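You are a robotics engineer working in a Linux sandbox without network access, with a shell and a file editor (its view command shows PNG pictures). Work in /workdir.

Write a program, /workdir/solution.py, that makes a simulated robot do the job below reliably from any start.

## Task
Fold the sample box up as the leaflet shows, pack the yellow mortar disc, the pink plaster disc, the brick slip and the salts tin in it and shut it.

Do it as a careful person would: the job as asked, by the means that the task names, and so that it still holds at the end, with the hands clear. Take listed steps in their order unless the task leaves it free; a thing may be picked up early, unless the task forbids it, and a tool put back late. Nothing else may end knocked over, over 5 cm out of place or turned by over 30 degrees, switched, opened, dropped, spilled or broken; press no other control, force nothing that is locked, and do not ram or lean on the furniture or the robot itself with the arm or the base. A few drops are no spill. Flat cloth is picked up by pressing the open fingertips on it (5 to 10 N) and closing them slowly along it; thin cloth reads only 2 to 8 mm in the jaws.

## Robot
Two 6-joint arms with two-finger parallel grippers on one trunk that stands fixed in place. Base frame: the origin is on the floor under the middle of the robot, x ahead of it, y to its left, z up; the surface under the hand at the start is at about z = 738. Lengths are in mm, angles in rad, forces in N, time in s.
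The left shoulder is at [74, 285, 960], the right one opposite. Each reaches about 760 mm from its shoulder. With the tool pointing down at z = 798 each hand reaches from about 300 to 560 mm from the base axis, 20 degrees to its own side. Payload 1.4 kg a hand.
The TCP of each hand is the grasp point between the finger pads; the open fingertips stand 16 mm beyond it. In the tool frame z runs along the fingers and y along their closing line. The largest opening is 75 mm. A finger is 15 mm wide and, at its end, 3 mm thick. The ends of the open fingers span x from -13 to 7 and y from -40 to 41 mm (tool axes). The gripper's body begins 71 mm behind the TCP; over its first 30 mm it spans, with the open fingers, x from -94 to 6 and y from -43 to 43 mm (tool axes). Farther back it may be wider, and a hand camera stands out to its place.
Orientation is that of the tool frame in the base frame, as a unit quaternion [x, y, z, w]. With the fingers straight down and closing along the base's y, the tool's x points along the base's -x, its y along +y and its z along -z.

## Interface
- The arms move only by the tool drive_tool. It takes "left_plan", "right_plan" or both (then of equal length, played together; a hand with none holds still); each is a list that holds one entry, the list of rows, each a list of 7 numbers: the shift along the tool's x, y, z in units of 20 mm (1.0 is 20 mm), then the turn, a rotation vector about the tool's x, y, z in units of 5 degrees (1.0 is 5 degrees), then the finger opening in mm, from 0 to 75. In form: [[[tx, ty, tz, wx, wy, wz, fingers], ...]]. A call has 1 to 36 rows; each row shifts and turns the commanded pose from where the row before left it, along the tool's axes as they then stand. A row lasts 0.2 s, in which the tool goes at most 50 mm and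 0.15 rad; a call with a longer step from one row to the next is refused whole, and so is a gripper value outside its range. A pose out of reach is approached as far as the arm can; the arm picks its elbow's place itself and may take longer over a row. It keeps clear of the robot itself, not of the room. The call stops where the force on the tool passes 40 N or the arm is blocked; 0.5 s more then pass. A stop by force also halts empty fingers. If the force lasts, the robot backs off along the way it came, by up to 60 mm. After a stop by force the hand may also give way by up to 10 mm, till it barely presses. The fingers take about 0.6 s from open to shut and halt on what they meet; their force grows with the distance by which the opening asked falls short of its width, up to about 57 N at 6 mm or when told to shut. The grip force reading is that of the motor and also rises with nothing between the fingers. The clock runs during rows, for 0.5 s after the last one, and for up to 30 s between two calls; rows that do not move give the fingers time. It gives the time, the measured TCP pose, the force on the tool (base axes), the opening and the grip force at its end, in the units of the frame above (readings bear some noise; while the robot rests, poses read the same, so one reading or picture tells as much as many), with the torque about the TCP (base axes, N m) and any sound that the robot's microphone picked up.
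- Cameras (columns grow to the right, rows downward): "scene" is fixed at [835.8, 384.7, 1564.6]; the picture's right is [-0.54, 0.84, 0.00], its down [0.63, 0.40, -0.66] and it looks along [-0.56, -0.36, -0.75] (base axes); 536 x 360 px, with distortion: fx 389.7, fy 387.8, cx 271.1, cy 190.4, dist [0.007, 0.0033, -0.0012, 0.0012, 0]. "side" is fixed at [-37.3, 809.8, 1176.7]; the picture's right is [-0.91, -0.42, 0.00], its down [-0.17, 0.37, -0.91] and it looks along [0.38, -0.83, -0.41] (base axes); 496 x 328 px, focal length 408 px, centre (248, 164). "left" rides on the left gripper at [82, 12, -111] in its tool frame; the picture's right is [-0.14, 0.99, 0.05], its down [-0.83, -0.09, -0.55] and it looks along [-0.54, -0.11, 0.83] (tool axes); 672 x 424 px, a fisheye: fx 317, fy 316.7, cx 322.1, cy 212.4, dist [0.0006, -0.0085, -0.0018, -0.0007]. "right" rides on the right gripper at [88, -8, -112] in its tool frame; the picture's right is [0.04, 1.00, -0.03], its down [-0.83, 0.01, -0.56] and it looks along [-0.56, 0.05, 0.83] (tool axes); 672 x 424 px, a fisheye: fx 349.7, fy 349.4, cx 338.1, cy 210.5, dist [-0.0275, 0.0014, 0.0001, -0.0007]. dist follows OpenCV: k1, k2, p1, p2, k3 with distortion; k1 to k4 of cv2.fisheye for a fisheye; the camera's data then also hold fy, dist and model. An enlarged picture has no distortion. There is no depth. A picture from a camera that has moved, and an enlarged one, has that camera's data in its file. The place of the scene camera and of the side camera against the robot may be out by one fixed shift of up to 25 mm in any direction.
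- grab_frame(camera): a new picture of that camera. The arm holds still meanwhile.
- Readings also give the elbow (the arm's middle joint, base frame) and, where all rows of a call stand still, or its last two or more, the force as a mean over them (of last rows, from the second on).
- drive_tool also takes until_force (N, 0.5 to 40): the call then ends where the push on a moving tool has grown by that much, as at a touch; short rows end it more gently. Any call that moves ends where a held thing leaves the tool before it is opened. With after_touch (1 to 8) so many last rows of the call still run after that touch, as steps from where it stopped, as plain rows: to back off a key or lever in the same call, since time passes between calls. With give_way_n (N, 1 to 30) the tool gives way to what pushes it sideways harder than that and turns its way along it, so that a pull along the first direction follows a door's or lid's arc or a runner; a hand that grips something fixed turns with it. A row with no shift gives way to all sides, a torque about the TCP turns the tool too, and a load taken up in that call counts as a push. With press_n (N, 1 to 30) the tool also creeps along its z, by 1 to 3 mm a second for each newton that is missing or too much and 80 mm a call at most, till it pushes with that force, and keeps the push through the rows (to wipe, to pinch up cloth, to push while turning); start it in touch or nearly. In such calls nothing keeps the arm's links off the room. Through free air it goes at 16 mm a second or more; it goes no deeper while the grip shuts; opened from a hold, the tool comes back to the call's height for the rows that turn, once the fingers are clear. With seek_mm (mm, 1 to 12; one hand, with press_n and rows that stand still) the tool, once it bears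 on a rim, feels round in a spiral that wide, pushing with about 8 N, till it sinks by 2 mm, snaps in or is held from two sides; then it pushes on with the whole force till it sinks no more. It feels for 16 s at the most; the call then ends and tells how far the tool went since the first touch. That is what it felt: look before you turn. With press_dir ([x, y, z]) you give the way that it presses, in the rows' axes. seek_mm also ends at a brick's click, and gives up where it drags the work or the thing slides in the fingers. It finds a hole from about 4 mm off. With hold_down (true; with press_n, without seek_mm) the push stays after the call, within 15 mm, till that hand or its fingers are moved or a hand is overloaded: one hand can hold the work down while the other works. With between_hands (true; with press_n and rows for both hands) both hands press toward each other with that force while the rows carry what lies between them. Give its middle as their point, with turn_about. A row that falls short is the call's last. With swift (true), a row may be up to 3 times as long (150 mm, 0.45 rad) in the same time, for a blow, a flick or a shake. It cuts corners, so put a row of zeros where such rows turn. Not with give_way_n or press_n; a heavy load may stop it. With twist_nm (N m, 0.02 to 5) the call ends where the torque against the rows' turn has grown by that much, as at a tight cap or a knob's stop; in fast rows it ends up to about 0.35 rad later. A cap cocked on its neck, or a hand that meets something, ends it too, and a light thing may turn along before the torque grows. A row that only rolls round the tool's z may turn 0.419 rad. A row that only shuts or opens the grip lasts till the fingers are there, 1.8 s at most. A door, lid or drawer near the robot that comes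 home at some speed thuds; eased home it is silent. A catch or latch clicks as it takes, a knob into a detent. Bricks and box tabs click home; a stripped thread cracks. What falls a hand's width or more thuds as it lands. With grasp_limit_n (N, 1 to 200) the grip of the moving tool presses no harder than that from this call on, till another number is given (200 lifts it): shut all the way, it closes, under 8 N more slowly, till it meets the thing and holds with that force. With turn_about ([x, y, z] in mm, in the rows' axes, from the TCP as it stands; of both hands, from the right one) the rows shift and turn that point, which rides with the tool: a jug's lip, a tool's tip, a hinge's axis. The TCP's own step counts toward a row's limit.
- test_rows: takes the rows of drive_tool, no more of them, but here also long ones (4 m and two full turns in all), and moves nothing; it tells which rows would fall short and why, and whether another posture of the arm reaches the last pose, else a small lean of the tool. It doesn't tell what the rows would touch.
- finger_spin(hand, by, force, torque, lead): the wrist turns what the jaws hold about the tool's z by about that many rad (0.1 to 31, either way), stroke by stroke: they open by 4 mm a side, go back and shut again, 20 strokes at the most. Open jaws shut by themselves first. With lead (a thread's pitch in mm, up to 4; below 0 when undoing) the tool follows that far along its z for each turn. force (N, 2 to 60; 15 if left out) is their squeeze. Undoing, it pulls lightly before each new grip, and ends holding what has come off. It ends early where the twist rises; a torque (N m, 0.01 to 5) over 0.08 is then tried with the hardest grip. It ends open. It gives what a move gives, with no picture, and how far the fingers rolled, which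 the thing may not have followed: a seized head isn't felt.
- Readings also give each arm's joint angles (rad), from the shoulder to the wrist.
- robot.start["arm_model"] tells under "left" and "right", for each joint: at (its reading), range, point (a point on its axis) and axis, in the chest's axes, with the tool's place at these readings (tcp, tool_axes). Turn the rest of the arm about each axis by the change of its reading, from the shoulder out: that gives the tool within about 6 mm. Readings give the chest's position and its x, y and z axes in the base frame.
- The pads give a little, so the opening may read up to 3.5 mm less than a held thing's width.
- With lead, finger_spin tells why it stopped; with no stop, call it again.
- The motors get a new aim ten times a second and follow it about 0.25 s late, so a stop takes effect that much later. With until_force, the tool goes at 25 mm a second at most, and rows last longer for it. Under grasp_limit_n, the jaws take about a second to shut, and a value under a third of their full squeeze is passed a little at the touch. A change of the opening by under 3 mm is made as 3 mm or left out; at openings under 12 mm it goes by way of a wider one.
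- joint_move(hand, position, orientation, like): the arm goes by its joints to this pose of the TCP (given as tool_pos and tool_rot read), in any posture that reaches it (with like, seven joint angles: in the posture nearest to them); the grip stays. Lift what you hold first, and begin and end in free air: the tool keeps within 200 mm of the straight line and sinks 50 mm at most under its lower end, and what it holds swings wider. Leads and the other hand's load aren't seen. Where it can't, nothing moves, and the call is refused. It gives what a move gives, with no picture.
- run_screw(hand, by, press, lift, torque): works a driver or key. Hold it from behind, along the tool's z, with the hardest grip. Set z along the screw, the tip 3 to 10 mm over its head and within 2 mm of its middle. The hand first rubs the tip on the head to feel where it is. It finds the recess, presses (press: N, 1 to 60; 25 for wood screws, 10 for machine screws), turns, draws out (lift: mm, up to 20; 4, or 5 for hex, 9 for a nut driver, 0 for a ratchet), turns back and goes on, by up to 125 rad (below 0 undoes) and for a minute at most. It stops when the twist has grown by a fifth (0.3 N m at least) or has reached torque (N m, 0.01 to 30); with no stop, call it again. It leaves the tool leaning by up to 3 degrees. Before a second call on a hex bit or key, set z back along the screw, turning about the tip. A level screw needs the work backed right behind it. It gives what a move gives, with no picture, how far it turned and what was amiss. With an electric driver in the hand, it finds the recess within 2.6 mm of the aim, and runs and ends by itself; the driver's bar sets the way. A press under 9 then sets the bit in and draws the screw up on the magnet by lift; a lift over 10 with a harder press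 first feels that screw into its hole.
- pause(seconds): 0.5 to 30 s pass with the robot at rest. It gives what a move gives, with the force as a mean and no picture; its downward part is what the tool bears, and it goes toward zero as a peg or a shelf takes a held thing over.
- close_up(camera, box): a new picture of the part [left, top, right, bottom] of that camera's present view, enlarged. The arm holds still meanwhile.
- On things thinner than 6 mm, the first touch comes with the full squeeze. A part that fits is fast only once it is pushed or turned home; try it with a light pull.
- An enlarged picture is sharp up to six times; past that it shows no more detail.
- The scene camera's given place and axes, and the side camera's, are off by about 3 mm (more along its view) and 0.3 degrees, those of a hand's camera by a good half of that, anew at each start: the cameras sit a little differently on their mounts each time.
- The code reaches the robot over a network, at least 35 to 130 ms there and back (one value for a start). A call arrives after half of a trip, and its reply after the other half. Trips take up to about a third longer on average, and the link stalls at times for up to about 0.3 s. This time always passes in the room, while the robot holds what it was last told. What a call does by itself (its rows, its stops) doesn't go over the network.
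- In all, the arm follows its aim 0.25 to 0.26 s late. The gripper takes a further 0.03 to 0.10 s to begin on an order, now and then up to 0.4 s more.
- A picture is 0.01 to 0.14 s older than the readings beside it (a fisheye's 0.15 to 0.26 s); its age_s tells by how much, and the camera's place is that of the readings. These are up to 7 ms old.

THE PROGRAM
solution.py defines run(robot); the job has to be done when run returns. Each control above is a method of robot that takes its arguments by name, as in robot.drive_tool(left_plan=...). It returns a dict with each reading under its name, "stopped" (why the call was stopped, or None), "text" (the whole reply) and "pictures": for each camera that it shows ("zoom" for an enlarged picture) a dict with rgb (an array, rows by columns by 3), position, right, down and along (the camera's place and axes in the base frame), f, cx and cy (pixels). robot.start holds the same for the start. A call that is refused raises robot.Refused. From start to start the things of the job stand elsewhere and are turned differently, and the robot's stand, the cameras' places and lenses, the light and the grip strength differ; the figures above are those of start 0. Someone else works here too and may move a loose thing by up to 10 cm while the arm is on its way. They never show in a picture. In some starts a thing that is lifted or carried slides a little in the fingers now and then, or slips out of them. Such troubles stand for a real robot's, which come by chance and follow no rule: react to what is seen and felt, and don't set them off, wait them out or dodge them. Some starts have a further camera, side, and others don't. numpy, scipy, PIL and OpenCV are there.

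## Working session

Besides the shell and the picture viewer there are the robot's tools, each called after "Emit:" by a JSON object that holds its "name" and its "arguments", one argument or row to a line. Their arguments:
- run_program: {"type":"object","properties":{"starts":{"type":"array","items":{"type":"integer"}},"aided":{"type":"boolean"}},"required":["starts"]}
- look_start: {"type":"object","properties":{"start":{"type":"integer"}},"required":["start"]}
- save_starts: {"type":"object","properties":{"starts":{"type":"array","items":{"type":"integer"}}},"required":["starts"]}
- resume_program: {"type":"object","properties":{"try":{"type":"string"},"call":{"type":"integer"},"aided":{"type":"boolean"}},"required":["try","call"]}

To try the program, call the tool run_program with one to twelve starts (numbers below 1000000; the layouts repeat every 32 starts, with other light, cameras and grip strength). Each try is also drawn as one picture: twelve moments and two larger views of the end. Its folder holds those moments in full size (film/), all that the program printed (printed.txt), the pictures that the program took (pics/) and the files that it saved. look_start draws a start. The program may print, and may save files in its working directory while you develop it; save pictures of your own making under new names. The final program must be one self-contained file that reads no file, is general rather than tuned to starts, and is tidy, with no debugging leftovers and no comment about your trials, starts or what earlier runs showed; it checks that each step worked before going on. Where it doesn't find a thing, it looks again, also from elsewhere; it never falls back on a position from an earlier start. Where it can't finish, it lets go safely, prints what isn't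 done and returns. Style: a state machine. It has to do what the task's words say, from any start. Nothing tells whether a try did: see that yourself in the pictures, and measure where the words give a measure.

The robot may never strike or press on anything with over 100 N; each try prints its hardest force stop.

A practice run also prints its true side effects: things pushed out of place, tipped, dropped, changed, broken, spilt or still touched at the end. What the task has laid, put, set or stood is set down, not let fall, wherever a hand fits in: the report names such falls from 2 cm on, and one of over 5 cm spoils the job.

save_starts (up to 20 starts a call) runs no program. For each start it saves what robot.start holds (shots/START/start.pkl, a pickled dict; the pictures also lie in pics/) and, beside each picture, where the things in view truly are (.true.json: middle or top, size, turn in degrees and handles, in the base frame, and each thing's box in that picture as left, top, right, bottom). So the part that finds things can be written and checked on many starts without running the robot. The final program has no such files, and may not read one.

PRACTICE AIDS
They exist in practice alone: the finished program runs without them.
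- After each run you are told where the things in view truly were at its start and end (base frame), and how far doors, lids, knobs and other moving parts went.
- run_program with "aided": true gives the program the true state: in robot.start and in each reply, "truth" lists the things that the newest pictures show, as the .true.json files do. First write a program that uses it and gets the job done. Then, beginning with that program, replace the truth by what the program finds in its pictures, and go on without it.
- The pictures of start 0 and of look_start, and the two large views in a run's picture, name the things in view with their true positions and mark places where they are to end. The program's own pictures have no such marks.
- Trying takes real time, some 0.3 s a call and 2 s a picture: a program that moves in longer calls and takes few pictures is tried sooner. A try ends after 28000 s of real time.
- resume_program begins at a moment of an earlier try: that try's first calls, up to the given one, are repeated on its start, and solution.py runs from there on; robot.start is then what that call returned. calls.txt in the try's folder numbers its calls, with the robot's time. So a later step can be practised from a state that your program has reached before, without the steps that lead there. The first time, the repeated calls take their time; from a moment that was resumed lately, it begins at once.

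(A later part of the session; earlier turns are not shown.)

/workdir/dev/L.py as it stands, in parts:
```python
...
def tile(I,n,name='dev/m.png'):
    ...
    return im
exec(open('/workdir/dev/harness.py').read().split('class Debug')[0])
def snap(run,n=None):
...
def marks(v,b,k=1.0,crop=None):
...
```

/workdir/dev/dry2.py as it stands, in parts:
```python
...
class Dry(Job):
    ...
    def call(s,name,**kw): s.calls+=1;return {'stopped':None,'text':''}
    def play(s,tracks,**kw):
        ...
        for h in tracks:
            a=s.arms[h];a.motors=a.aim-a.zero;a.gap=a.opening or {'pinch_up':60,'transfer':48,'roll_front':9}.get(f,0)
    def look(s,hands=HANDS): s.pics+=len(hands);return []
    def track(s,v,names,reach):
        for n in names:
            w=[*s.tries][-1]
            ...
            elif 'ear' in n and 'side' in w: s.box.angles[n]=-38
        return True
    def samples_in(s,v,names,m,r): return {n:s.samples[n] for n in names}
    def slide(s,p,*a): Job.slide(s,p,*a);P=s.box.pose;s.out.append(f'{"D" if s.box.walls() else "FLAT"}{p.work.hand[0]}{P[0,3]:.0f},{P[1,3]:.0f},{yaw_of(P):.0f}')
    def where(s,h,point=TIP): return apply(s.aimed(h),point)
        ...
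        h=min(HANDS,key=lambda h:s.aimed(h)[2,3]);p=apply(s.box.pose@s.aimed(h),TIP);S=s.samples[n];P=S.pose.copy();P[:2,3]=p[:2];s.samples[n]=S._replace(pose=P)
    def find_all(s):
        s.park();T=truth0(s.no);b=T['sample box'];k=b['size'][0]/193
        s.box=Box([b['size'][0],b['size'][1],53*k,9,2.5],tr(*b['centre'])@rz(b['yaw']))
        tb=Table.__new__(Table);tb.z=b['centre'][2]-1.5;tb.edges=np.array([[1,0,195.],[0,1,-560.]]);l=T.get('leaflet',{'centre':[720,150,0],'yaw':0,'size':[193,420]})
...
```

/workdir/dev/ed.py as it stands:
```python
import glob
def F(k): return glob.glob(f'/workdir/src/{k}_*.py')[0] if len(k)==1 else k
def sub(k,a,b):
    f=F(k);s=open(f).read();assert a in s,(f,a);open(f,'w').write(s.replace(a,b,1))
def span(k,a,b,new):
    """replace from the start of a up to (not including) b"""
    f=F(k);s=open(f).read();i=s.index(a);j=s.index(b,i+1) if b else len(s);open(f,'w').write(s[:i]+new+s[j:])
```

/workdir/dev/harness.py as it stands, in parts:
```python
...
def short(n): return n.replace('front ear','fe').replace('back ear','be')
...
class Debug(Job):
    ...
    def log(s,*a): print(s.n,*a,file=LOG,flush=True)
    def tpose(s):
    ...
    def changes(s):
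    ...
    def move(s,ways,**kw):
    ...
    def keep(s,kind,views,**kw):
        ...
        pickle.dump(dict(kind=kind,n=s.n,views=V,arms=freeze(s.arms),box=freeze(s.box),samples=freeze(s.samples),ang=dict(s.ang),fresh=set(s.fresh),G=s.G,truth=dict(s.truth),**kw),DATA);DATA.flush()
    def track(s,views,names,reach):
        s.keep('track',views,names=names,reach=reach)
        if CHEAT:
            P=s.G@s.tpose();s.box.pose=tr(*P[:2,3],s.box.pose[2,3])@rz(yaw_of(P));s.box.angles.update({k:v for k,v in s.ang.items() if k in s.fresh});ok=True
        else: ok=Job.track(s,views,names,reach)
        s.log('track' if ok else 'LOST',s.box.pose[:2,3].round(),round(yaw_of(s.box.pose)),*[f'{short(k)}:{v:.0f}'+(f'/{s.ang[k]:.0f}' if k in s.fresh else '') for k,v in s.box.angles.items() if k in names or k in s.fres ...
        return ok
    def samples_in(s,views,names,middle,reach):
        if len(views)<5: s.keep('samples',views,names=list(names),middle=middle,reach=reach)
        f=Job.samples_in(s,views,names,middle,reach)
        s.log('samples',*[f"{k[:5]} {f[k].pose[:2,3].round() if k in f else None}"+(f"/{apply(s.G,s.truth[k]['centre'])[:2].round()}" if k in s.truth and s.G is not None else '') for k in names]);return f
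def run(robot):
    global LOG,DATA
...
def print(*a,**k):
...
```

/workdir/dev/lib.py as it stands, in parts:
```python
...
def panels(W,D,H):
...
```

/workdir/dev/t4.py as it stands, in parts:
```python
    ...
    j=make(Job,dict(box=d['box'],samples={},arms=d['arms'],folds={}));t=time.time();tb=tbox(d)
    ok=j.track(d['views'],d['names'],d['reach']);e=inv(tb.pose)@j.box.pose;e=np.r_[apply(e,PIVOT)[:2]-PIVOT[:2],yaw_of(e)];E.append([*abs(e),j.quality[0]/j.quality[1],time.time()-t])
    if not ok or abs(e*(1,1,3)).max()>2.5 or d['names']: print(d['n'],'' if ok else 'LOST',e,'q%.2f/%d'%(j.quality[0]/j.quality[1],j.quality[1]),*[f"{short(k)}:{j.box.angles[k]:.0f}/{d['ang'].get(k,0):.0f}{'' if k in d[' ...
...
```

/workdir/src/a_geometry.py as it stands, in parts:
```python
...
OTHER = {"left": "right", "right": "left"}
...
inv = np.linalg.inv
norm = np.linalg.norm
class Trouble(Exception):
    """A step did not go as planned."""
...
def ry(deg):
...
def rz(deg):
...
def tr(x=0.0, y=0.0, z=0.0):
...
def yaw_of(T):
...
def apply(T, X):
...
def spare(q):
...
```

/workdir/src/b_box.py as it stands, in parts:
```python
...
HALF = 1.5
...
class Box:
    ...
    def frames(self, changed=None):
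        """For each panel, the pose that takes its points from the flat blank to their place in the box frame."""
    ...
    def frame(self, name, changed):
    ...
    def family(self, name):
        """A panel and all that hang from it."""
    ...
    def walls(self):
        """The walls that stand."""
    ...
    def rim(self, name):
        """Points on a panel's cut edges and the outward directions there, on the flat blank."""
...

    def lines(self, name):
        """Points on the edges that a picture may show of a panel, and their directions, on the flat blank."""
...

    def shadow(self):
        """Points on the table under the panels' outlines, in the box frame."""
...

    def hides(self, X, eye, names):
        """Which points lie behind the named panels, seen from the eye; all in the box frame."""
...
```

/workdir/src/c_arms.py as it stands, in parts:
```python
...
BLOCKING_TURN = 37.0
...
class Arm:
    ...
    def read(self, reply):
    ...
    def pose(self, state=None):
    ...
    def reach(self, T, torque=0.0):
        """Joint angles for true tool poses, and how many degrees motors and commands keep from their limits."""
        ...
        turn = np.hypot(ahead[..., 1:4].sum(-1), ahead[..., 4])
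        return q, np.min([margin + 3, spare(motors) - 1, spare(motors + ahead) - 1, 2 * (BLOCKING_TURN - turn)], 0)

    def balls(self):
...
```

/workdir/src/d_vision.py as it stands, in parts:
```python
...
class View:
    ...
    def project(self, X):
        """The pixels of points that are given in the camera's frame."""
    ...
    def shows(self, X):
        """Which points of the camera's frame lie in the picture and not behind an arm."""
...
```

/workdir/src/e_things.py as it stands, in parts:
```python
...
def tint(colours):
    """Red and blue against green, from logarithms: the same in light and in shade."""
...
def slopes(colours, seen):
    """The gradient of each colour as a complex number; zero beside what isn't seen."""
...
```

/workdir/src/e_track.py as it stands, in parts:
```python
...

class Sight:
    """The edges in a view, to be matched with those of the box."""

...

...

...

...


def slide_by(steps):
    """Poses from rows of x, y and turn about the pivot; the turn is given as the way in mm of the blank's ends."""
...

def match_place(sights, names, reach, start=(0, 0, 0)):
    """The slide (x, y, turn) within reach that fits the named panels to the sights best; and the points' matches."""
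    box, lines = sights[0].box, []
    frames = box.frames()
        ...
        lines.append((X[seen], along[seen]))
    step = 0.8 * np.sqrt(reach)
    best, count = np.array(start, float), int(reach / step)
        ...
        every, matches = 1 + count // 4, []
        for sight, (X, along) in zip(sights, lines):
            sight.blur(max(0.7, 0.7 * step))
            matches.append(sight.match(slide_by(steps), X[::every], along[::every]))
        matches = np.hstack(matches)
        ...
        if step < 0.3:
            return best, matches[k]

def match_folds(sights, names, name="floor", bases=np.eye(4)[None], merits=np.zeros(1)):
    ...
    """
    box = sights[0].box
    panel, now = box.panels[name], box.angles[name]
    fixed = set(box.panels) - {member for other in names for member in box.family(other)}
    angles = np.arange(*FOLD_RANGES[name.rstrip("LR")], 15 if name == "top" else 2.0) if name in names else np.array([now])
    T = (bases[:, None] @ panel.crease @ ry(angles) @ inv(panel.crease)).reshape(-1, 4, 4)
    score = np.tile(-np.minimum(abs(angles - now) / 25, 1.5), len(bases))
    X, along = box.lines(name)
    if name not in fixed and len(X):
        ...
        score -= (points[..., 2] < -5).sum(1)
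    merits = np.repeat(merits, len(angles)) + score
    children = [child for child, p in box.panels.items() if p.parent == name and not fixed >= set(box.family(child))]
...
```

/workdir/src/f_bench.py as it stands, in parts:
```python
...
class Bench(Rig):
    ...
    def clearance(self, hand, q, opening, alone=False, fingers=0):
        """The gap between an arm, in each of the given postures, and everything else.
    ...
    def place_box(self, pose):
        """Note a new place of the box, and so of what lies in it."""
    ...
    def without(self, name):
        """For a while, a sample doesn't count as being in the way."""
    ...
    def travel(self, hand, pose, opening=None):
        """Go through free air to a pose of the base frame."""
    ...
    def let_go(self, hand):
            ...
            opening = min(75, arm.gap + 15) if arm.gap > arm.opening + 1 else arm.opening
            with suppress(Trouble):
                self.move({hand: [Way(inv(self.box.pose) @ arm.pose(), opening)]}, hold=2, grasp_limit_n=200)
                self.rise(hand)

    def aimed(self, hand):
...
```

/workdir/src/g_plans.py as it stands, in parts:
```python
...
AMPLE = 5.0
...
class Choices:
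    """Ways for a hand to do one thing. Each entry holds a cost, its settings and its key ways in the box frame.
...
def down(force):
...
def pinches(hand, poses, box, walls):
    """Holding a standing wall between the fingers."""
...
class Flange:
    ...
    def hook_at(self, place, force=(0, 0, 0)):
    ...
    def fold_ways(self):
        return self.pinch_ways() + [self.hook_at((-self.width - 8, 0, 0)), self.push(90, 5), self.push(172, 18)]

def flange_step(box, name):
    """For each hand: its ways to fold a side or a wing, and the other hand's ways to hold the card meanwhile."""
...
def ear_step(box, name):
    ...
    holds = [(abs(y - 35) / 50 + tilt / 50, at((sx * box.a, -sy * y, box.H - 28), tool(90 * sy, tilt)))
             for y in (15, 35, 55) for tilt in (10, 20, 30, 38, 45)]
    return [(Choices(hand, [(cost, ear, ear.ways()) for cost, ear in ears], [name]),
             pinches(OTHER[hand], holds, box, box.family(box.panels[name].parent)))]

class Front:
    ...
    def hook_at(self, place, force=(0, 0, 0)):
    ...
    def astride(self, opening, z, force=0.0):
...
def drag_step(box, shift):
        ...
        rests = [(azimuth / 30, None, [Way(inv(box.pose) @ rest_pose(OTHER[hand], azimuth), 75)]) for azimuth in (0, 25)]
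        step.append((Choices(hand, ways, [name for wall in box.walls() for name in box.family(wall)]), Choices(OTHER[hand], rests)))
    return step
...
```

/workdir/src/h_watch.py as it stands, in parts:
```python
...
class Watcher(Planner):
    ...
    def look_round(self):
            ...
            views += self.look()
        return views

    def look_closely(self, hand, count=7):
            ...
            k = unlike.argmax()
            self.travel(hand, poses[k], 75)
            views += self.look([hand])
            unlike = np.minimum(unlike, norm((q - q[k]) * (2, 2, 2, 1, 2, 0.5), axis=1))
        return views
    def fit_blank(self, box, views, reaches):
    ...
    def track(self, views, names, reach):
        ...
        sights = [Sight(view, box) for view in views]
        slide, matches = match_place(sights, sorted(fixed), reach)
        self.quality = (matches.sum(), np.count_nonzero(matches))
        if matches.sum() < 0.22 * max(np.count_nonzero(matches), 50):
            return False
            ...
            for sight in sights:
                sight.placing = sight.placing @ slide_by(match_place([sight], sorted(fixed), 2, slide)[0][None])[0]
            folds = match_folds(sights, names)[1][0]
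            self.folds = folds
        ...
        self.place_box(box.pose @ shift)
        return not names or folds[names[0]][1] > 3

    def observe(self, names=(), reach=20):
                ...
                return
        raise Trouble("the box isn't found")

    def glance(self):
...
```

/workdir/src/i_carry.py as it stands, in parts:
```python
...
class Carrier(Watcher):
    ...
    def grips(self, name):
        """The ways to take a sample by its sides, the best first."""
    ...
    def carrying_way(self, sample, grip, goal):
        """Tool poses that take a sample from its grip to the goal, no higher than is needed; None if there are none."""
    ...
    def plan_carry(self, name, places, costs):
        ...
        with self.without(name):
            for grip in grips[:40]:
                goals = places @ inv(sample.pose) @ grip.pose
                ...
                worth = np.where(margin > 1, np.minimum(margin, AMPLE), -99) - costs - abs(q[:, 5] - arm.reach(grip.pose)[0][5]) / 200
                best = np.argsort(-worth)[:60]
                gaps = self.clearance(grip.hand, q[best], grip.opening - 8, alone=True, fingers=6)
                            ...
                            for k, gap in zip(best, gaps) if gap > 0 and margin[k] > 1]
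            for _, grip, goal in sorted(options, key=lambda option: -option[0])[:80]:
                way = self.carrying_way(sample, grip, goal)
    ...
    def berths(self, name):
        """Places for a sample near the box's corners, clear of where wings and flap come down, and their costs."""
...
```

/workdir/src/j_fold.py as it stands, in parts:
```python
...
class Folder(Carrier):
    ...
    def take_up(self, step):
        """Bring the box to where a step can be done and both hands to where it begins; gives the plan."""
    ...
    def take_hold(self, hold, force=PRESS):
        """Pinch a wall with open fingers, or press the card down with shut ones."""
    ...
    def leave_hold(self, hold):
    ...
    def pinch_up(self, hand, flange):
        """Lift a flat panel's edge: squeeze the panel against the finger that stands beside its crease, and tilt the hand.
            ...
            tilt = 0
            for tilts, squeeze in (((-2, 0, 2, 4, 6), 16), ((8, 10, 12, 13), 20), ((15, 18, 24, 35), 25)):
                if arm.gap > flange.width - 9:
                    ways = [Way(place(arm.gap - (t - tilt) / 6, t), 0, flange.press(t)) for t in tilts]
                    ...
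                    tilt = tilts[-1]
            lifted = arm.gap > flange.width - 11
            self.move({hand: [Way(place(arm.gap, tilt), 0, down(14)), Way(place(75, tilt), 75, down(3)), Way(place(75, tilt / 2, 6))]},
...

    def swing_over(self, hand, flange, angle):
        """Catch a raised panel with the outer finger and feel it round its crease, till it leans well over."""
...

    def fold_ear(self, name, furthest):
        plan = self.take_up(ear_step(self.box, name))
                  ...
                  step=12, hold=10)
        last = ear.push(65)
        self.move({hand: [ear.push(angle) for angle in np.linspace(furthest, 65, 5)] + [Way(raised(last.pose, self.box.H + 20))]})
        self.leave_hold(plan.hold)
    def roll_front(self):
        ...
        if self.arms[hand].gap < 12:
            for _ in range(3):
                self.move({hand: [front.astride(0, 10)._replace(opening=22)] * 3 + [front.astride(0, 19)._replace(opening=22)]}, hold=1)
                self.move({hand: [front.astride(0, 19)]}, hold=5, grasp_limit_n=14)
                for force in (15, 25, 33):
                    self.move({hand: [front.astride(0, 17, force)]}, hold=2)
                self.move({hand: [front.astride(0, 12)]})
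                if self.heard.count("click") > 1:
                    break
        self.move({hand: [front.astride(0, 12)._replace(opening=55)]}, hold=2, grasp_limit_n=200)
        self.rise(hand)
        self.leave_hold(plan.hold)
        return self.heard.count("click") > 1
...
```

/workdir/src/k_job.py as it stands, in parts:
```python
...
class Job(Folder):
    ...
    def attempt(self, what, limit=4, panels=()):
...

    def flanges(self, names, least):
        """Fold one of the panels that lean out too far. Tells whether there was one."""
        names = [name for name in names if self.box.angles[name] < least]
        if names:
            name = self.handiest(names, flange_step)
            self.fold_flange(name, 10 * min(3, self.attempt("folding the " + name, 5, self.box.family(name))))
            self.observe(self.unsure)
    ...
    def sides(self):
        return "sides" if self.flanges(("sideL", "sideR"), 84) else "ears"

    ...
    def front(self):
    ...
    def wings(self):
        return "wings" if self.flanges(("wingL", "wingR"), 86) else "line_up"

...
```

View /workdir/dev/m.png

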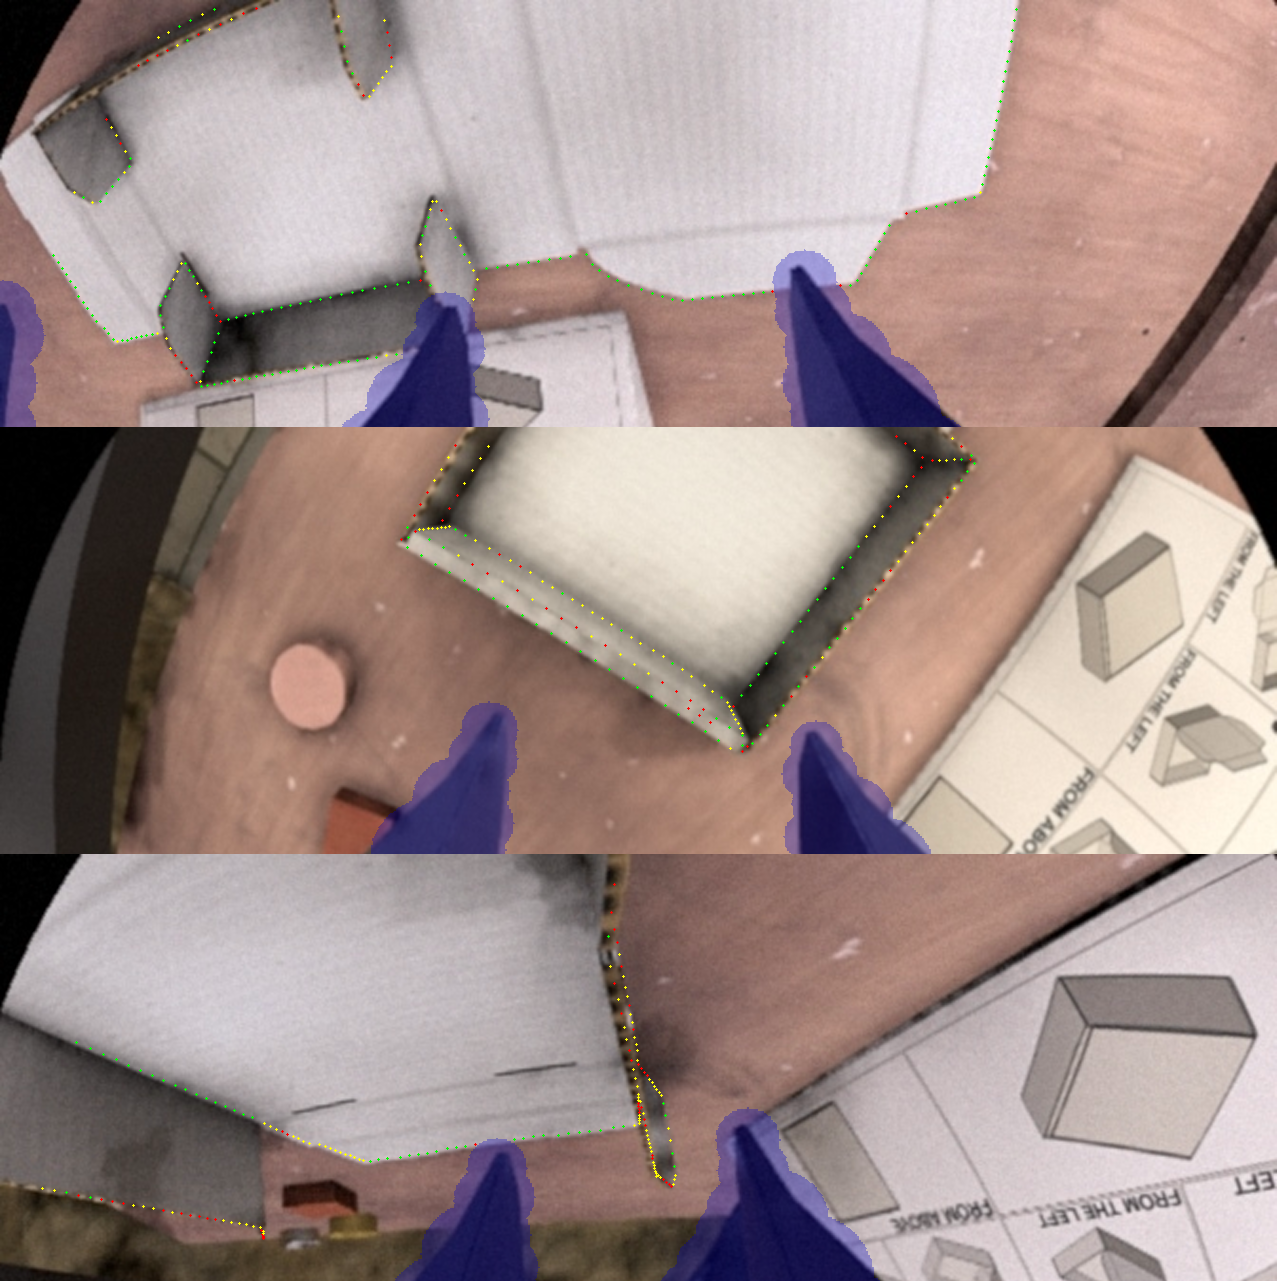

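```bash
cd /workdir && cat > dev/p1.py <<'EOF'
import sys;sys.path.insert(0,'dev')
from ed import *
span('b','    def lines(','    def shadow(','''    def ridge(self, name):
        """Lines along a panel's crease; see lines."""
        panel = self.panels[name]
        ys = (panel.outline - panel.crease[:2, 3]) @ panel.crease[:2, 1]
        return np.array([[*apply(panel.crease, [(-1, y, 1), (1, y, -1)]), panel.crease[:3, 1]]
                         for y in np.arange(ys.min() + 4, ys.max(), 8)])

    def lines(self, name):
        """What a picture may show of a panel's edges: rows of a point on either face and a direction, on the flat blank."""
        X, outward = self.rim(name)
        lines = np.stack([X + (0, 0, HALF + 0.2), X - (0, 0, HALF + 0.2), np.cross(outward, (0, 0, 1))], 1)
        return np.vstack([lines, self.ridge(name)]) if self.angles[name] > 50 else lines

''')
span('e_track' and '/workdir/src/e_track.py','class Sight','def slide_by','''def moved(lines, T):
    """Lines as they lie at each of the poses."""
    return lines @ np.swapaxes(T[..., None, :3, :3], -1, -2) + T[..., None, None, :3, 3] * [[1], [1], [0]]


class Sight:
    """The edges in a view, to be matched with those of the box."""

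    def __init__(self, view, box):
        self.view, self.box = view, box
        self.placing = inv(view.pose()) @ box.pose
        image = np.log(cv2.GaussianBlur(view.rgb.astype(np.float32), (0, 0), 1.0) + 20)
        square = (slopes(np.dstack([image[..., 1], 1.5 * tint(image)]), view.blocked == 0) ** 2).sum(-1)
        grain = square / (np.sqrt(abs(square)) + 0.02) ** 2
        self.sharp = self.grain = np.dstack([grain.real, grain.imag]).astype(np.float32)

    def blur(self, pixels):
        self.grain = cv2.GaussianBlur(self.sharp, (0, 0), pixels) * np.float32(np.hypot(1, pixels / 2.5))

    def open_to(self, lines, names):
        return ~self.box.hides(lines[..., :2, :].mean(-2), inv(self.placing)[:3, 3], names)

    def explain(self, lines):
        """Edges along these lines count for little from now on."""
        mask = np.ones(self.grain.shape[:2], np.float32)
        for *points, along in moved(lines, self.placing):
            for X in filter(self.view.shows, points):
                cv2.line(mask, *np.round(self.view.project(np.array([X - 4 * along, X + 4 * along]))).astype(int).tolist(), 0.45, 5)
        self.grain = self.grain * cv2.blur(mask, (3, 3))[..., None]

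    def match(self, T, lines):
        """For each pose and each line: above zero where an edge runs that way, zero out of view."""
        first, second, along = np.moveaxis(moved(lines, self.placing @ T), 2, 0)
        pixels = self.view.project(np.array([first, second, first + along]))
        way = (pixels[2] - pixels[0]) @ (1j, 1) * norm(first, axis=-1) / self.view.lens["f"]
        grain = np.array([cv2.remap(self.grain, u.astype(np.float32), None, cv2.INTER_LINEAR) for u in pixels[:2]]) @ (1, 1j)
        fits = -(grain * np.exp(-2j * np.angle(way))).real
        return self.view.shows(first) * np.minimum(abs(way), 1) * (0.7 * fits.max(0) + 0.4 * fits.min(0) - 0.2)


''')
t='/workdir/src/e_track.py'
span(t,'    box, lines = sights','    step = 0.8','''    box = sights[0].box
    lines = np.vstack([moved(box.lines(name), T) for name, T in box.frames().items() if name in names])
    lines[:, :2, 2] = np.maximum(lines[:, :2, 2], HALF)
    shown = [lines[sight.open_to(lines, box.panels)] for sight in sights]
''')
sub(t,'for sight, (X, along) in zip(sights, lines):','for sight, lines in zip(sights, shown):')
sub(t,'X[::every], along[::every]','lines[::every]')
sub(t,'return best, matches[k]','return best, matches[k], shown')
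span(t,'    X, along = box.lines','    merits = np.rep','''    lines = box.lines(name)
    if name not in fixed and len(lines):
        placed = moved(lines, T)
        score += sum((sight.match(T, lines) * sight.open_to(placed, fixed)).sum(1) for sight in sights)
        score -= (placed[..., 0, 2] < -5).sum(1)
''')
sub('h','slide, matches = match_place(sights, sorted(fixed), reach)','slide, matches, _ = match_place(sights, fixed, reach)')
sub('h','''                sight.placing = sight.placing @ slide_by(match_place([sight], sorted(fixed), 2, slide)[0][None])[0]
''','''                own, _, shown = match_place([sight], fixed, 2, slide)
                sight.placing = sight.placing @ slide_by(own[None])[0]
                sight.explain(np.vstack(shown + [moved(box.ridge(name), box.frame(name, {})) for name in names
                                                 if box.panels[name].parent in fixed]))
''')
EOF
python3 dev/p1.py; sed -i "s/    ok=j.track/    for k in d['names']:\n        if abs(d['ang'].get(k,0)-j.box.angles[k])>40 and d['ang'].get(k,0)>70: j.box.angles[k]=90\n    ok=j.track/" dev/t4.py; cat > dev/t4.sh <<'EOF'
python3 dev/t4.py $1 > dev/o1.txt 2>&1 & python3 dev/t4.py $2 > dev/o2.txt 2>&1; wait; cat dev/o1.txt dev/o2.txt
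EOF
bash dev/t4.sh "068_start5 068_start2" 068_start0 | sed 's/\[.*\] q/q/'
```

```text
113  q0.53/244 sideR:86/86(29) feR:-6/-9(7) beR:-8/-9(5)
141  q0.56/192 sideR:86/86(27)
169  q0.44/306 sideL:0/1?(19) feL:2/0(10) beL:0/0?(0)
214  q0.46/305 sideL:112/95(12) feL:-2/-36(-0) beL:0/-40?(0)
230  q0.44/225 sideR:88/86(35) feR:94/96(11) beR:-10/-9(4)
246  q0.40/310 sideL:96/90(13) feL:94/96(7) beL:-40/-40?(-0)
262  q0.41/253 sideR:90/86(28) feR:96/96(10) beR:98/96(2)
276  q0.52/198 sideL:90/90(26) sideR:88/86?(58)
292  q0.44/420 sideL:90/90(31) feL:96/96(8) beL:96/96(9)
339  q0.35/374
380  q0.34/385 back:0/1(60) lid:0/-1(49) flap:60/61?(16)
394  q0.40/65 sideL:92/90?(3) sideR:90/89(24) front:90/90(32)
428 LOST q0.26/433 wingL:90/103(0)
478  q0.26/392 wingR:104/103(15)
492  q0.47/223 sideL:92/90(16) sideR:90/89?(38) front:90/90(35)
661 LOST q0.25/211 back:86/88(-2) lid:6/88(-1) flap:68/91(1)
068_start5 36 [0.92, 0.62, 0.26, 0.38, 0.63] [6.83, 2.29, 0.56, 0.56, 1.56] 0.24
153  q0.47/349
190  q0.53/248 sideR:36/34?(52) feR:0/0?(12) beR:0/0(18)
217  q0.56/238 sideR:82/80(46) feR:0/-1?(9) beR:0/-1(11)
237  q0.57/256 sideR:84/82(41) feR:0/-1?(8) beR:0/-1(9)
256  q0.58/252 sideR:84/82(44) feR:0/-1?(10) beR:0/-1(10)
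276  q0.56/260 sideR:86/83(46) feR:0/-1?(11) beR:2/-1(9)
068_start2 14 [0.82, 0.63, 0.35, 0.47, 0.6] [1.9, 1.26, 0.95, 0.58, 1.23] 0.34
137  q0.54/395 sideL:94/94(22) feL:-36/-36(6) beL:-38/-39(6)
161 LOST q0.58/397 sideL:96/90(2)
206  q0.61/261 sideR:86/86(31) feR:-6/-9(7) beR:-6/-9(8)
222  q0.61/264 sideR:88/86(40) feR:90/91(14) beR:-10/-9(9)
238  q0.61/264 sideR:88/86(45) feR:90/91(15) beR:96/96(11)
254  q0.44/459 sideL:90/90(10) feL:94/95(10) beL:-38/-23?(-0)
268  q0.60/251 sideL:96/90(19) sideR:88/86(42)
284  q0.47/505 sideL:90/89(29) feL:74/76(10) beL:94/92(12)
300  q0.46/457 sideL:96/89(14) feL:100/100(4) beL:70/73(3)
316  q0.47/505 sideL:92/89(29) feL:80/80(10) beL:100/99(14)
370  q0.32/516 front:4/52(24) top:0/40(25) inner:116/68(25)
410  q0.37/517 front:36/32(35) top:0/31(34) inner:82/56(36)
450  q0.35/590 front:20/13(36) top:30/37(34) inner:70/66(35)
485  q0.37/591 front:76/12(18) top:30/40(20) inner:40/93(21)
068_start0 30 [0.45, 0.39, 0.41, 0.43, 0.67] [1.35, 1.26, 0.78, 0.61, 1.56] 0.27
```

```bash
cd /workdir && awk '$1>=273 && $1<=279 || $1>=289 && $1<=295' runs/068_start0/log.txt | cut -c1-120; awk '$1>=146 && $1<=160' runs/068_start5/log.txt | cut -c1-120; cat > dev/t5.py <<'EOF'
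exec(open('/workdir/dev/L.py').read())
j=snap('068_start5',550);n='salts tin';print(j.box.size,{k:(apply(inv(j.box.pose),s.pose[:3,3])[:2],s.radius) for k,s in j.samples.items()})
P,C=j.berths(n);G=j.grips(n);print(len(P),len(G),[(round(np.degrees(np.arccos(-g.pose[2,2]))),round(g.worth,1)) for g in G[:40:5]])
s=j.samples[n]
with j.without(n):
  for g in G[:60:8]:
    q,m=j.arms[g.hand].reach(P@inv(s.pose)@g.pose);c=j.clearance(g.hand,q,g.opening-8,alone=True,fingers=6);k=np.minimum(m,c).argmax()
    print(g.hand,m.max().round(),c.max().round(1),m[k].round(),c[k].round(1),j.carrying_way(s,g,P[k]@inv(s.pose)@g.pose) is not None)
EOF
python3 dev/t5.py
```

```text
273 track [399. -51.] -1 | 
274  take_hold+3 r[-94 -54  30] e[4 1 2] o2 sideL=89 feL=77 box[ 4. -2. -0.]
275  fold_ear+5 l[-138  104   31] e[-1  2  0] o0  box[ 4. -1. -0.]
276  fold_ear+6 l[-81  62  29] e[-6  8 -2] o0 beL=166 box[ 3. -1. -0.]
277  fold_ear+9 l[-70 116  73] e[ 1  2 -2] o0 beL=92 box[ 3. -1. -0.]
278  leave_hold+1 r[-96 -55  28] e[2 0 1] o30  box[ 3. -1. -0.]
279  leave_hold+2 r[-99 -56  76] e[-2 -1  1] o30  box[ 3. -1. -0.]
289 track [402. -52.] -1 | 
290  take_hold+3 l[-94  52  31] e[ 3 -3  3] o2 beL=70 box[ 3. -2. -1.]
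291  fold_ear+5 r[ -78 -123   31] e[-2 -1 -1] o0 
292  fold_ear+6 r[-84 -58  29] e[-7 -6 -2] o0 feL=172 box[ 1. -4. -2.]
293  fold_ear+9 r[ -72 -116   75] e[-1 -2  0] o0 feL=100 box[ 1. -4. -2.]
294  leave_hold+1 l[-95  53  31] e[ 2 -2  3] o30 beL=73
295  leave_hold+2 l[-99  55  74] e[-1  0 -1] o30 
146 track [396.  24.] 20 | 
147  take_hold+5 l[41 73  3] e[-4  2 -2] o0 
148  pinch_up+8 r[-116  -19    0] e[-2  0  0] o75 
149  pinch_up+10 r[-115  -19    0] e[-6 -1  0] o69 
150  pinch_up+15 r[-84 -19   1] e[11 -1 -2] o39 
151  pinch_up+18 r[-100  -17    4] e[-4  1 -2] o75 
152  pinch_up+20 r[-128  -17    8] e[-2  1  0] o75 
153  pinch_up+8 r[-117  -18    0] e[-4  0  0] o75 
154  pinch_up+10 r[-115  -19    0] e[-6 -1  0] o68 
155  pinch_up+15 r[-91 -19  -1] e[ 5 -1 -4] o46 
156  pinch_up+18 r[-101  -17    5] e[-5  1 -1] o75 
157  pinch_up+20 r[-128  -17    8] e[-2  1  0] o75 
158  swing_over+4 r[-154  -19    2] e[-1 -1  3] o75 
159  swing_over+15 r[-59  -4  48] e[86 11 41] o75 
160  fold_flange+10 r[-46 -24   2] e[ 9 -7 -2] o75 
[196.2 198.5  55.9   8.2   0.2] {'salts tin': (array([-186.1, -495.5]), 24), 'brick slip': (array([ 49.1, -38.3]), 0), 'yellow mortar disc': (array([-53.9,  58.9]), 25.5), 'pink plaster disc': (array([-54.5, -48.7]), 25.5)}
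96 114 [(0, 5.0), (0, 5.0), (0, 5.0), (10, 4.5), (10, 4.5), (10, 4.5), (10, 4.5), (10, 4.5)]
right 3.0 9.5 1.0 0.5 False
right 3.0 9.5 1.0 0.5 True
right 8.0 12.2 -4.0 0.9 False
right 8.0 12.2 -4.0 0.9 False
right -3.0 11.8 -3.0 0.5 False
right -3.0 11.8 -3.0 0.5 False
right 13.0 13.2 -4.0 -5.1 False
right 13.0 13.2 -4.0 -5.1 False
```

```bash
cd /workdir && cat > dev/p1.py <<'EOF'
import sys;sys.path.insert(0,'dev')
from ed import *
t='/workdir/src/e_track.py'
sub(t,'''    score = np.tile(-np.minimum(abs(angles - now) / 25, 1.5), len(bases))
''','''    doubt = 1 + 0.04 * sum(len(box.marks[member]) for member in box.family(name))
    score = np.tile(-doubt * np.minimum(abs(angles - now) / 40, 1), len(bases))
''')
sub('c','''        return q, np.min([margin + 3, spare(motors) - 1, spare(motors + ahead) - 1, 2 * (BLOCKING_TURN - turn)], 0)
''','''        bend = np.minimum(q, motors + ahead)[..., 2] + 64
        return q, np.min([margin + 3, spare(motors) - 1, spare(motors + ahead) - 1, 2 * (BLOCKING_TURN - turn), bend / 2], 0)
''')
sub('g','pinches(OTHER[hand], holds, box, box.family(box.panels[name].parent))','pinches(OTHER[hand], holds, box, [box.panels[name].parent])')
sub('g','for y in (15, 35, 55) for tilt in (10, 20, 30, 38, 45)','for y in (15, 30, 42, 55) for tilt in (10, 20, 30, 38, 45)')
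sub('g','''[name for wall in box.walls() for name in box.family(wall)]), Choices(OTHER[hand], rests)))''','''box.walls() + ["top", "inner"] + ["front earL", "front earR"] * ("front" in box.walls())),
                     Choices(OTHER[hand], rests)))''')
sub('g','self.push(90, 5), self.push(172, 18)]','self.push(90, 5), self.push(150, 19)]')
sub('j','''((-2, 0, 2, 4, 6), 16)''','''((-3, -3, -3, -3, -2, -1, 0, 2, 4, 6), 16)''')
sub('j','if arm.gap > flange.width - 9:','if arm.gap > 30:')
sub('j','lifted = arm.gap > flange.width - 11','lifted = tilt > 20 and arm.gap > 20')
span('j','    def swing_over(','    def fold_ear(','''    def swing_over(self, hand, flange, angle, goal):
        """Catch a raised panel with the outer finger and feel it round its crease, to the goal or as far as it goes."""
        width, hook, push = flange.width, flange.hook, 3
        x, _, z = np.maximum(apply(ry(angle), (-width, 0, 0)) + down(14), (-width, 0, -1))
        self.move({hand: [flange.hook_at((-width - 8, 0, z + 9)), flange.hook_at((-width - 8, 0, z), down(2 * (z < 1))),
                          flange.hook_at((x, 0, z), (4 if angle < 30 else 1, 0, 0))]}, step=8, point=hook, grasp_limit_n=200)
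        for _ in range(30):
            x, _, z = apply(inv(flange.crease), self.where(hand, hook))
            flank = 10 if x < -1 else 0
            before, angle = angle, 180 - np.degrees(np.arctan2(z + flank, x))
            if angle > before + 50:
                raise Trouble("the finger lost the panel")
            if angle > goal - 4 or push >= 19:
                return angle
            stalled = angle < before + 5
            push = min(19, push + 4 * stalled) if angle > 125 else np.clip(push + 2 * stalled - 0.5, 3, 11)
            inward = (push + 4) / np.tan(np.radians(np.clip(angle + 25, 45, 90)))
            place = apply(ry(min(angle + 18, goal + 3)), (-width if flank else 10 - width, 0, 0)) + down(flank)
            force = apply(ry(angle + np.interp(angle, (100, 130), (5, -5))), (inward, 0, push))
            self.move({hand: [flange.hook_at(place, force)]}, step=6, point=hook)
        raise Trouble("the panel doesn't fold over")

    def fold_flange(self, name, goal):
        """Fold a side or a wing right over and hold it there, so that it springs back to upright."""
        plan = self.take_up(flange_step(self.box, name))
        hand, flange, angle = plan.work.hand, plan.work.how, self.box.angles[name]
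        self.take_hold(plan.hold)
        if angle < 11:
            self.pinch_up(hand, flange)
        else:
            self.move({hand: [flange.hook_at((-flange.width - 8, 0, 65))]})
        angle = self.swing_over(hand, flange, max(angle, 14), goal)
        self.box.angles[name] = 92
        self.call("pause", seconds=8)
        self.move({hand: [flange.push(angle), flange.push(125), flange.push(100), flange.hook_at((-15, 0, 45)),
                          flange.hook_at((-15, 0, 75))]}, point=flange.hook)
        self.leave_hold(plan.hold)

''')
sub('j','''        last = ear.push(65)
''','''        last, self.box.angles[name] = ear.push(65), 92
''')
span('j','''            for _ in range(3):
                self.move({hand: [front.astride(0, 10)''','''        self.move({hand: [front.astride(0, 12)._replace(opening=55)''','''            for _ in range(3):
                self.move({hand: [front.astride(0, 10)._replace(opening=16)] * 3 + [front.astride(0, 22)._replace(opening=16)]}, hold=1)
                self.move({hand: [front.astride(0, 22)]}, hold=5, grasp_limit_n=24)
                for squeeze in (24, 21, 18, 15, 12, 9):
                    self.move({hand: [front.astride(0, 20, 33)]}, hold=2, grasp_limit_n=squeeze)
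                    if self.heard.count("click") > 1 or self.where(hand)[2] < 7:
                        break
                self.move({hand: [front.astride(0, 12)]})
                if self.heard.count("click") > 1:
                    break
''')
sub('h','''            self.travel(hand, poses[k], 75)
            views += self.look([hand])
''','''            with suppress(Trouble):
                self.travel(hand, poses[k], 75)
                views += self.look([hand])
''')
sub('h','''                return
        raise Trouble("the box isn't found")''','''                return views
        raise Trouble("the box isn't found")''')
sub('h','return not names or folds[names[0]][1] > 3','return True')
sub('h','0.22 * max','0.17 * max')
sub('i','for grip in grips[:40]:','for grip in grips:')
span('i','''                best = np.argsort(-worth)[:60]''','''            for _, grip, goal in sorted''','''                best = np.argsort(-worth)[:min(50, (margin > 1).sum())]
                gaps = self.clearance(grip.hand, q[best], grip.opening - 8, alone=True, fingers=6)
                worth = np.where(gaps > 0, grip.worth + worth[best] + np.minimum(gaps, AMPLE), -99)
                options += [(worth[k], grip, goals[best[k]]) for k in np.argsort(-worth)[:3] if gaps[k] > 0]
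''')
sub('k','''    def flanges(self, names, least):''','''    def flanges(self, names, goal):''')
sub('k','''if self.box.angles[name] < least]''','''if self.box.angles[name] < 88 - 3 * self.tries["folding the " + name]]''')
sub('k','''10 * min(3, self.attempt("folding the " + name, 5, self.box.family(name))))''','''goal + 4 * self.attempt("folding the " + name, 5, self.box.family(name)))''')
sub('k','("sideL", "sideR"), 84','("sideL", "sideR"), 160')
sub('k','("wingL", "wingR"), 86','("wingL", "wingR"), 160')
h='/workdir/dev/harness.py'
span(h,"    def track(s","    def samples_in",'''    def track(s,views,names,reach):
        if names and s.G is not None and set(names)-s.fresh:
            for c in ('scene','side'):
                with suppress(Trouble): s.call('grab_frame',camera=c)
        s.keep('track',views,names=names,reach=reach);s.folds={}
        ok=Job.track(s,views,names,reach)
        s.log('track' if ok else 'LOST',s.box.pose[:2,3].round(),round(yaw_of(s.box.pose)),'q%.2f/%d'%(s.quality[0]/(s.quality[1]+1),s.quality[1]),*[f'{short(k)}:{v:.0f}'+(f'/{s.ang[k]:.0f}' if k in s.fresh else '')+(f'({s.folds[k][1]:.0f})' if k in s.folds else '') for k,v in s.box.angles.items() if k in names or k in s.fresh and abs(v-s.ang[k])>7],'|',s.changes())
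        if CHEAT:
            bad={k:v for k,v in s.ang.items() if k in s.fresh and abs(v-s.box.angles[k])>12};P=s.G@s.tpose()
            if bad or not ok or norm((P-s.box.pose)[:2,3])>8: s.log('CHEAT',bad);s.place_box(tr(*P[:2,3],s.box.pose[2,3])@rz(yaw_of(P)));s.box.angles.update(bad);ok=True
        return ok
''')
sub(h,"""    def find_all(s):
        Job.find_all(s)
""","""    def fit_blank(s,*a):
        Job.fit_blank(s,*a)
""")
EOF
python3 dev/p1.py; sed -i 's/a.gap=a.opening or/a.gap=a.opening or/; s/for n in names:$/for n in names:/' dev/dry2.py; (python3 dev/dry2.py 0 3 4 > dev/o1.txt &  python3 dev/dry2.py 6 5 7 > dev/o2.txt; wait); sed 's/\(PA [a-z0-9]* \)\1\+/\1... /' dev/o1.txt dev/o2.txt | cut -c1-330
```

```text
0 83s rows2969 calls347 pics83 SU SI pir0 brr0 FLATl415,-0,15 SI Dl370,25,10 SI EA EA EA Dl460,25,10 EA EA FR yer0 BA WI Dl355,25,-10 WI Dr370,-100,-0 WI LI Dr460,-100,-0 LI PA brr0 PA yer10 PA pir10 PA sar30 PA SH FI
3 85s rows3170 calls359 pics84 SU SI yer0 pir0 brr10 sar0 FLATl400,25,19 SI Dl370,0,20 SI EA EA EA Dl415,-25,20 EA Dl490,-25,10 EA FR BA WI Dl355,25,-10 WI Dl430,-25,10 WI LI PA brr10 PA yer10 PA pir10 PA sar30 PA SH FI
4 81s rows2921 calls342 pics76 SU SI yer0 pir0 brr0 sar0 FLATl430,-75,9 SI Dr415,-100,0 SI EA EA EA Dr460,-100,0 EA EA FR BA WI WI Dr430,-100,10 WI LI PA brr10 PA yer10 PA pir10 PA sar30 PA SH FI
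6 56s rows3118 calls359 pics84 SU SI brr0 SI yer0 pir0 Dl415,225,-0 SI EA Dl460,200,0 EA EA Dl355,125,0 EA EA FR BA Dl415,50,0 WI sar0 Dl355,0,-10 WI Dr400,-75,10 WI LI PA brr10 PA yer10 PA pir10 PA sar38 PA SH FI
5 63s rows2956 calls339 pics82 SU SI SI sar0 Dl400,25,20 SI EA EA EA Dl460,25,-0 EA pir0 Dl355,25,-0 EA FR Dl385,25,-0 BA WI Dl370,25,-10 WI Dl415,0,10 WI LI PA brr10 PA yer10 PA pir10 PA sar30 PA SH FI
7 83s rows3175 calls356 pics84 SU SI yer0 brr20 sar38 FLATl400,225,-2 SI Dl385,150,10 SI EA EA EA EA Dl475,150,0 EA FR pir0 Dl415,75,-0 BA WI Dr445,-75,-0 WI Dr430,-150,10 WI LI PA brr0 PA yer10 PA pir30 PA sar0 PA SH FI
```

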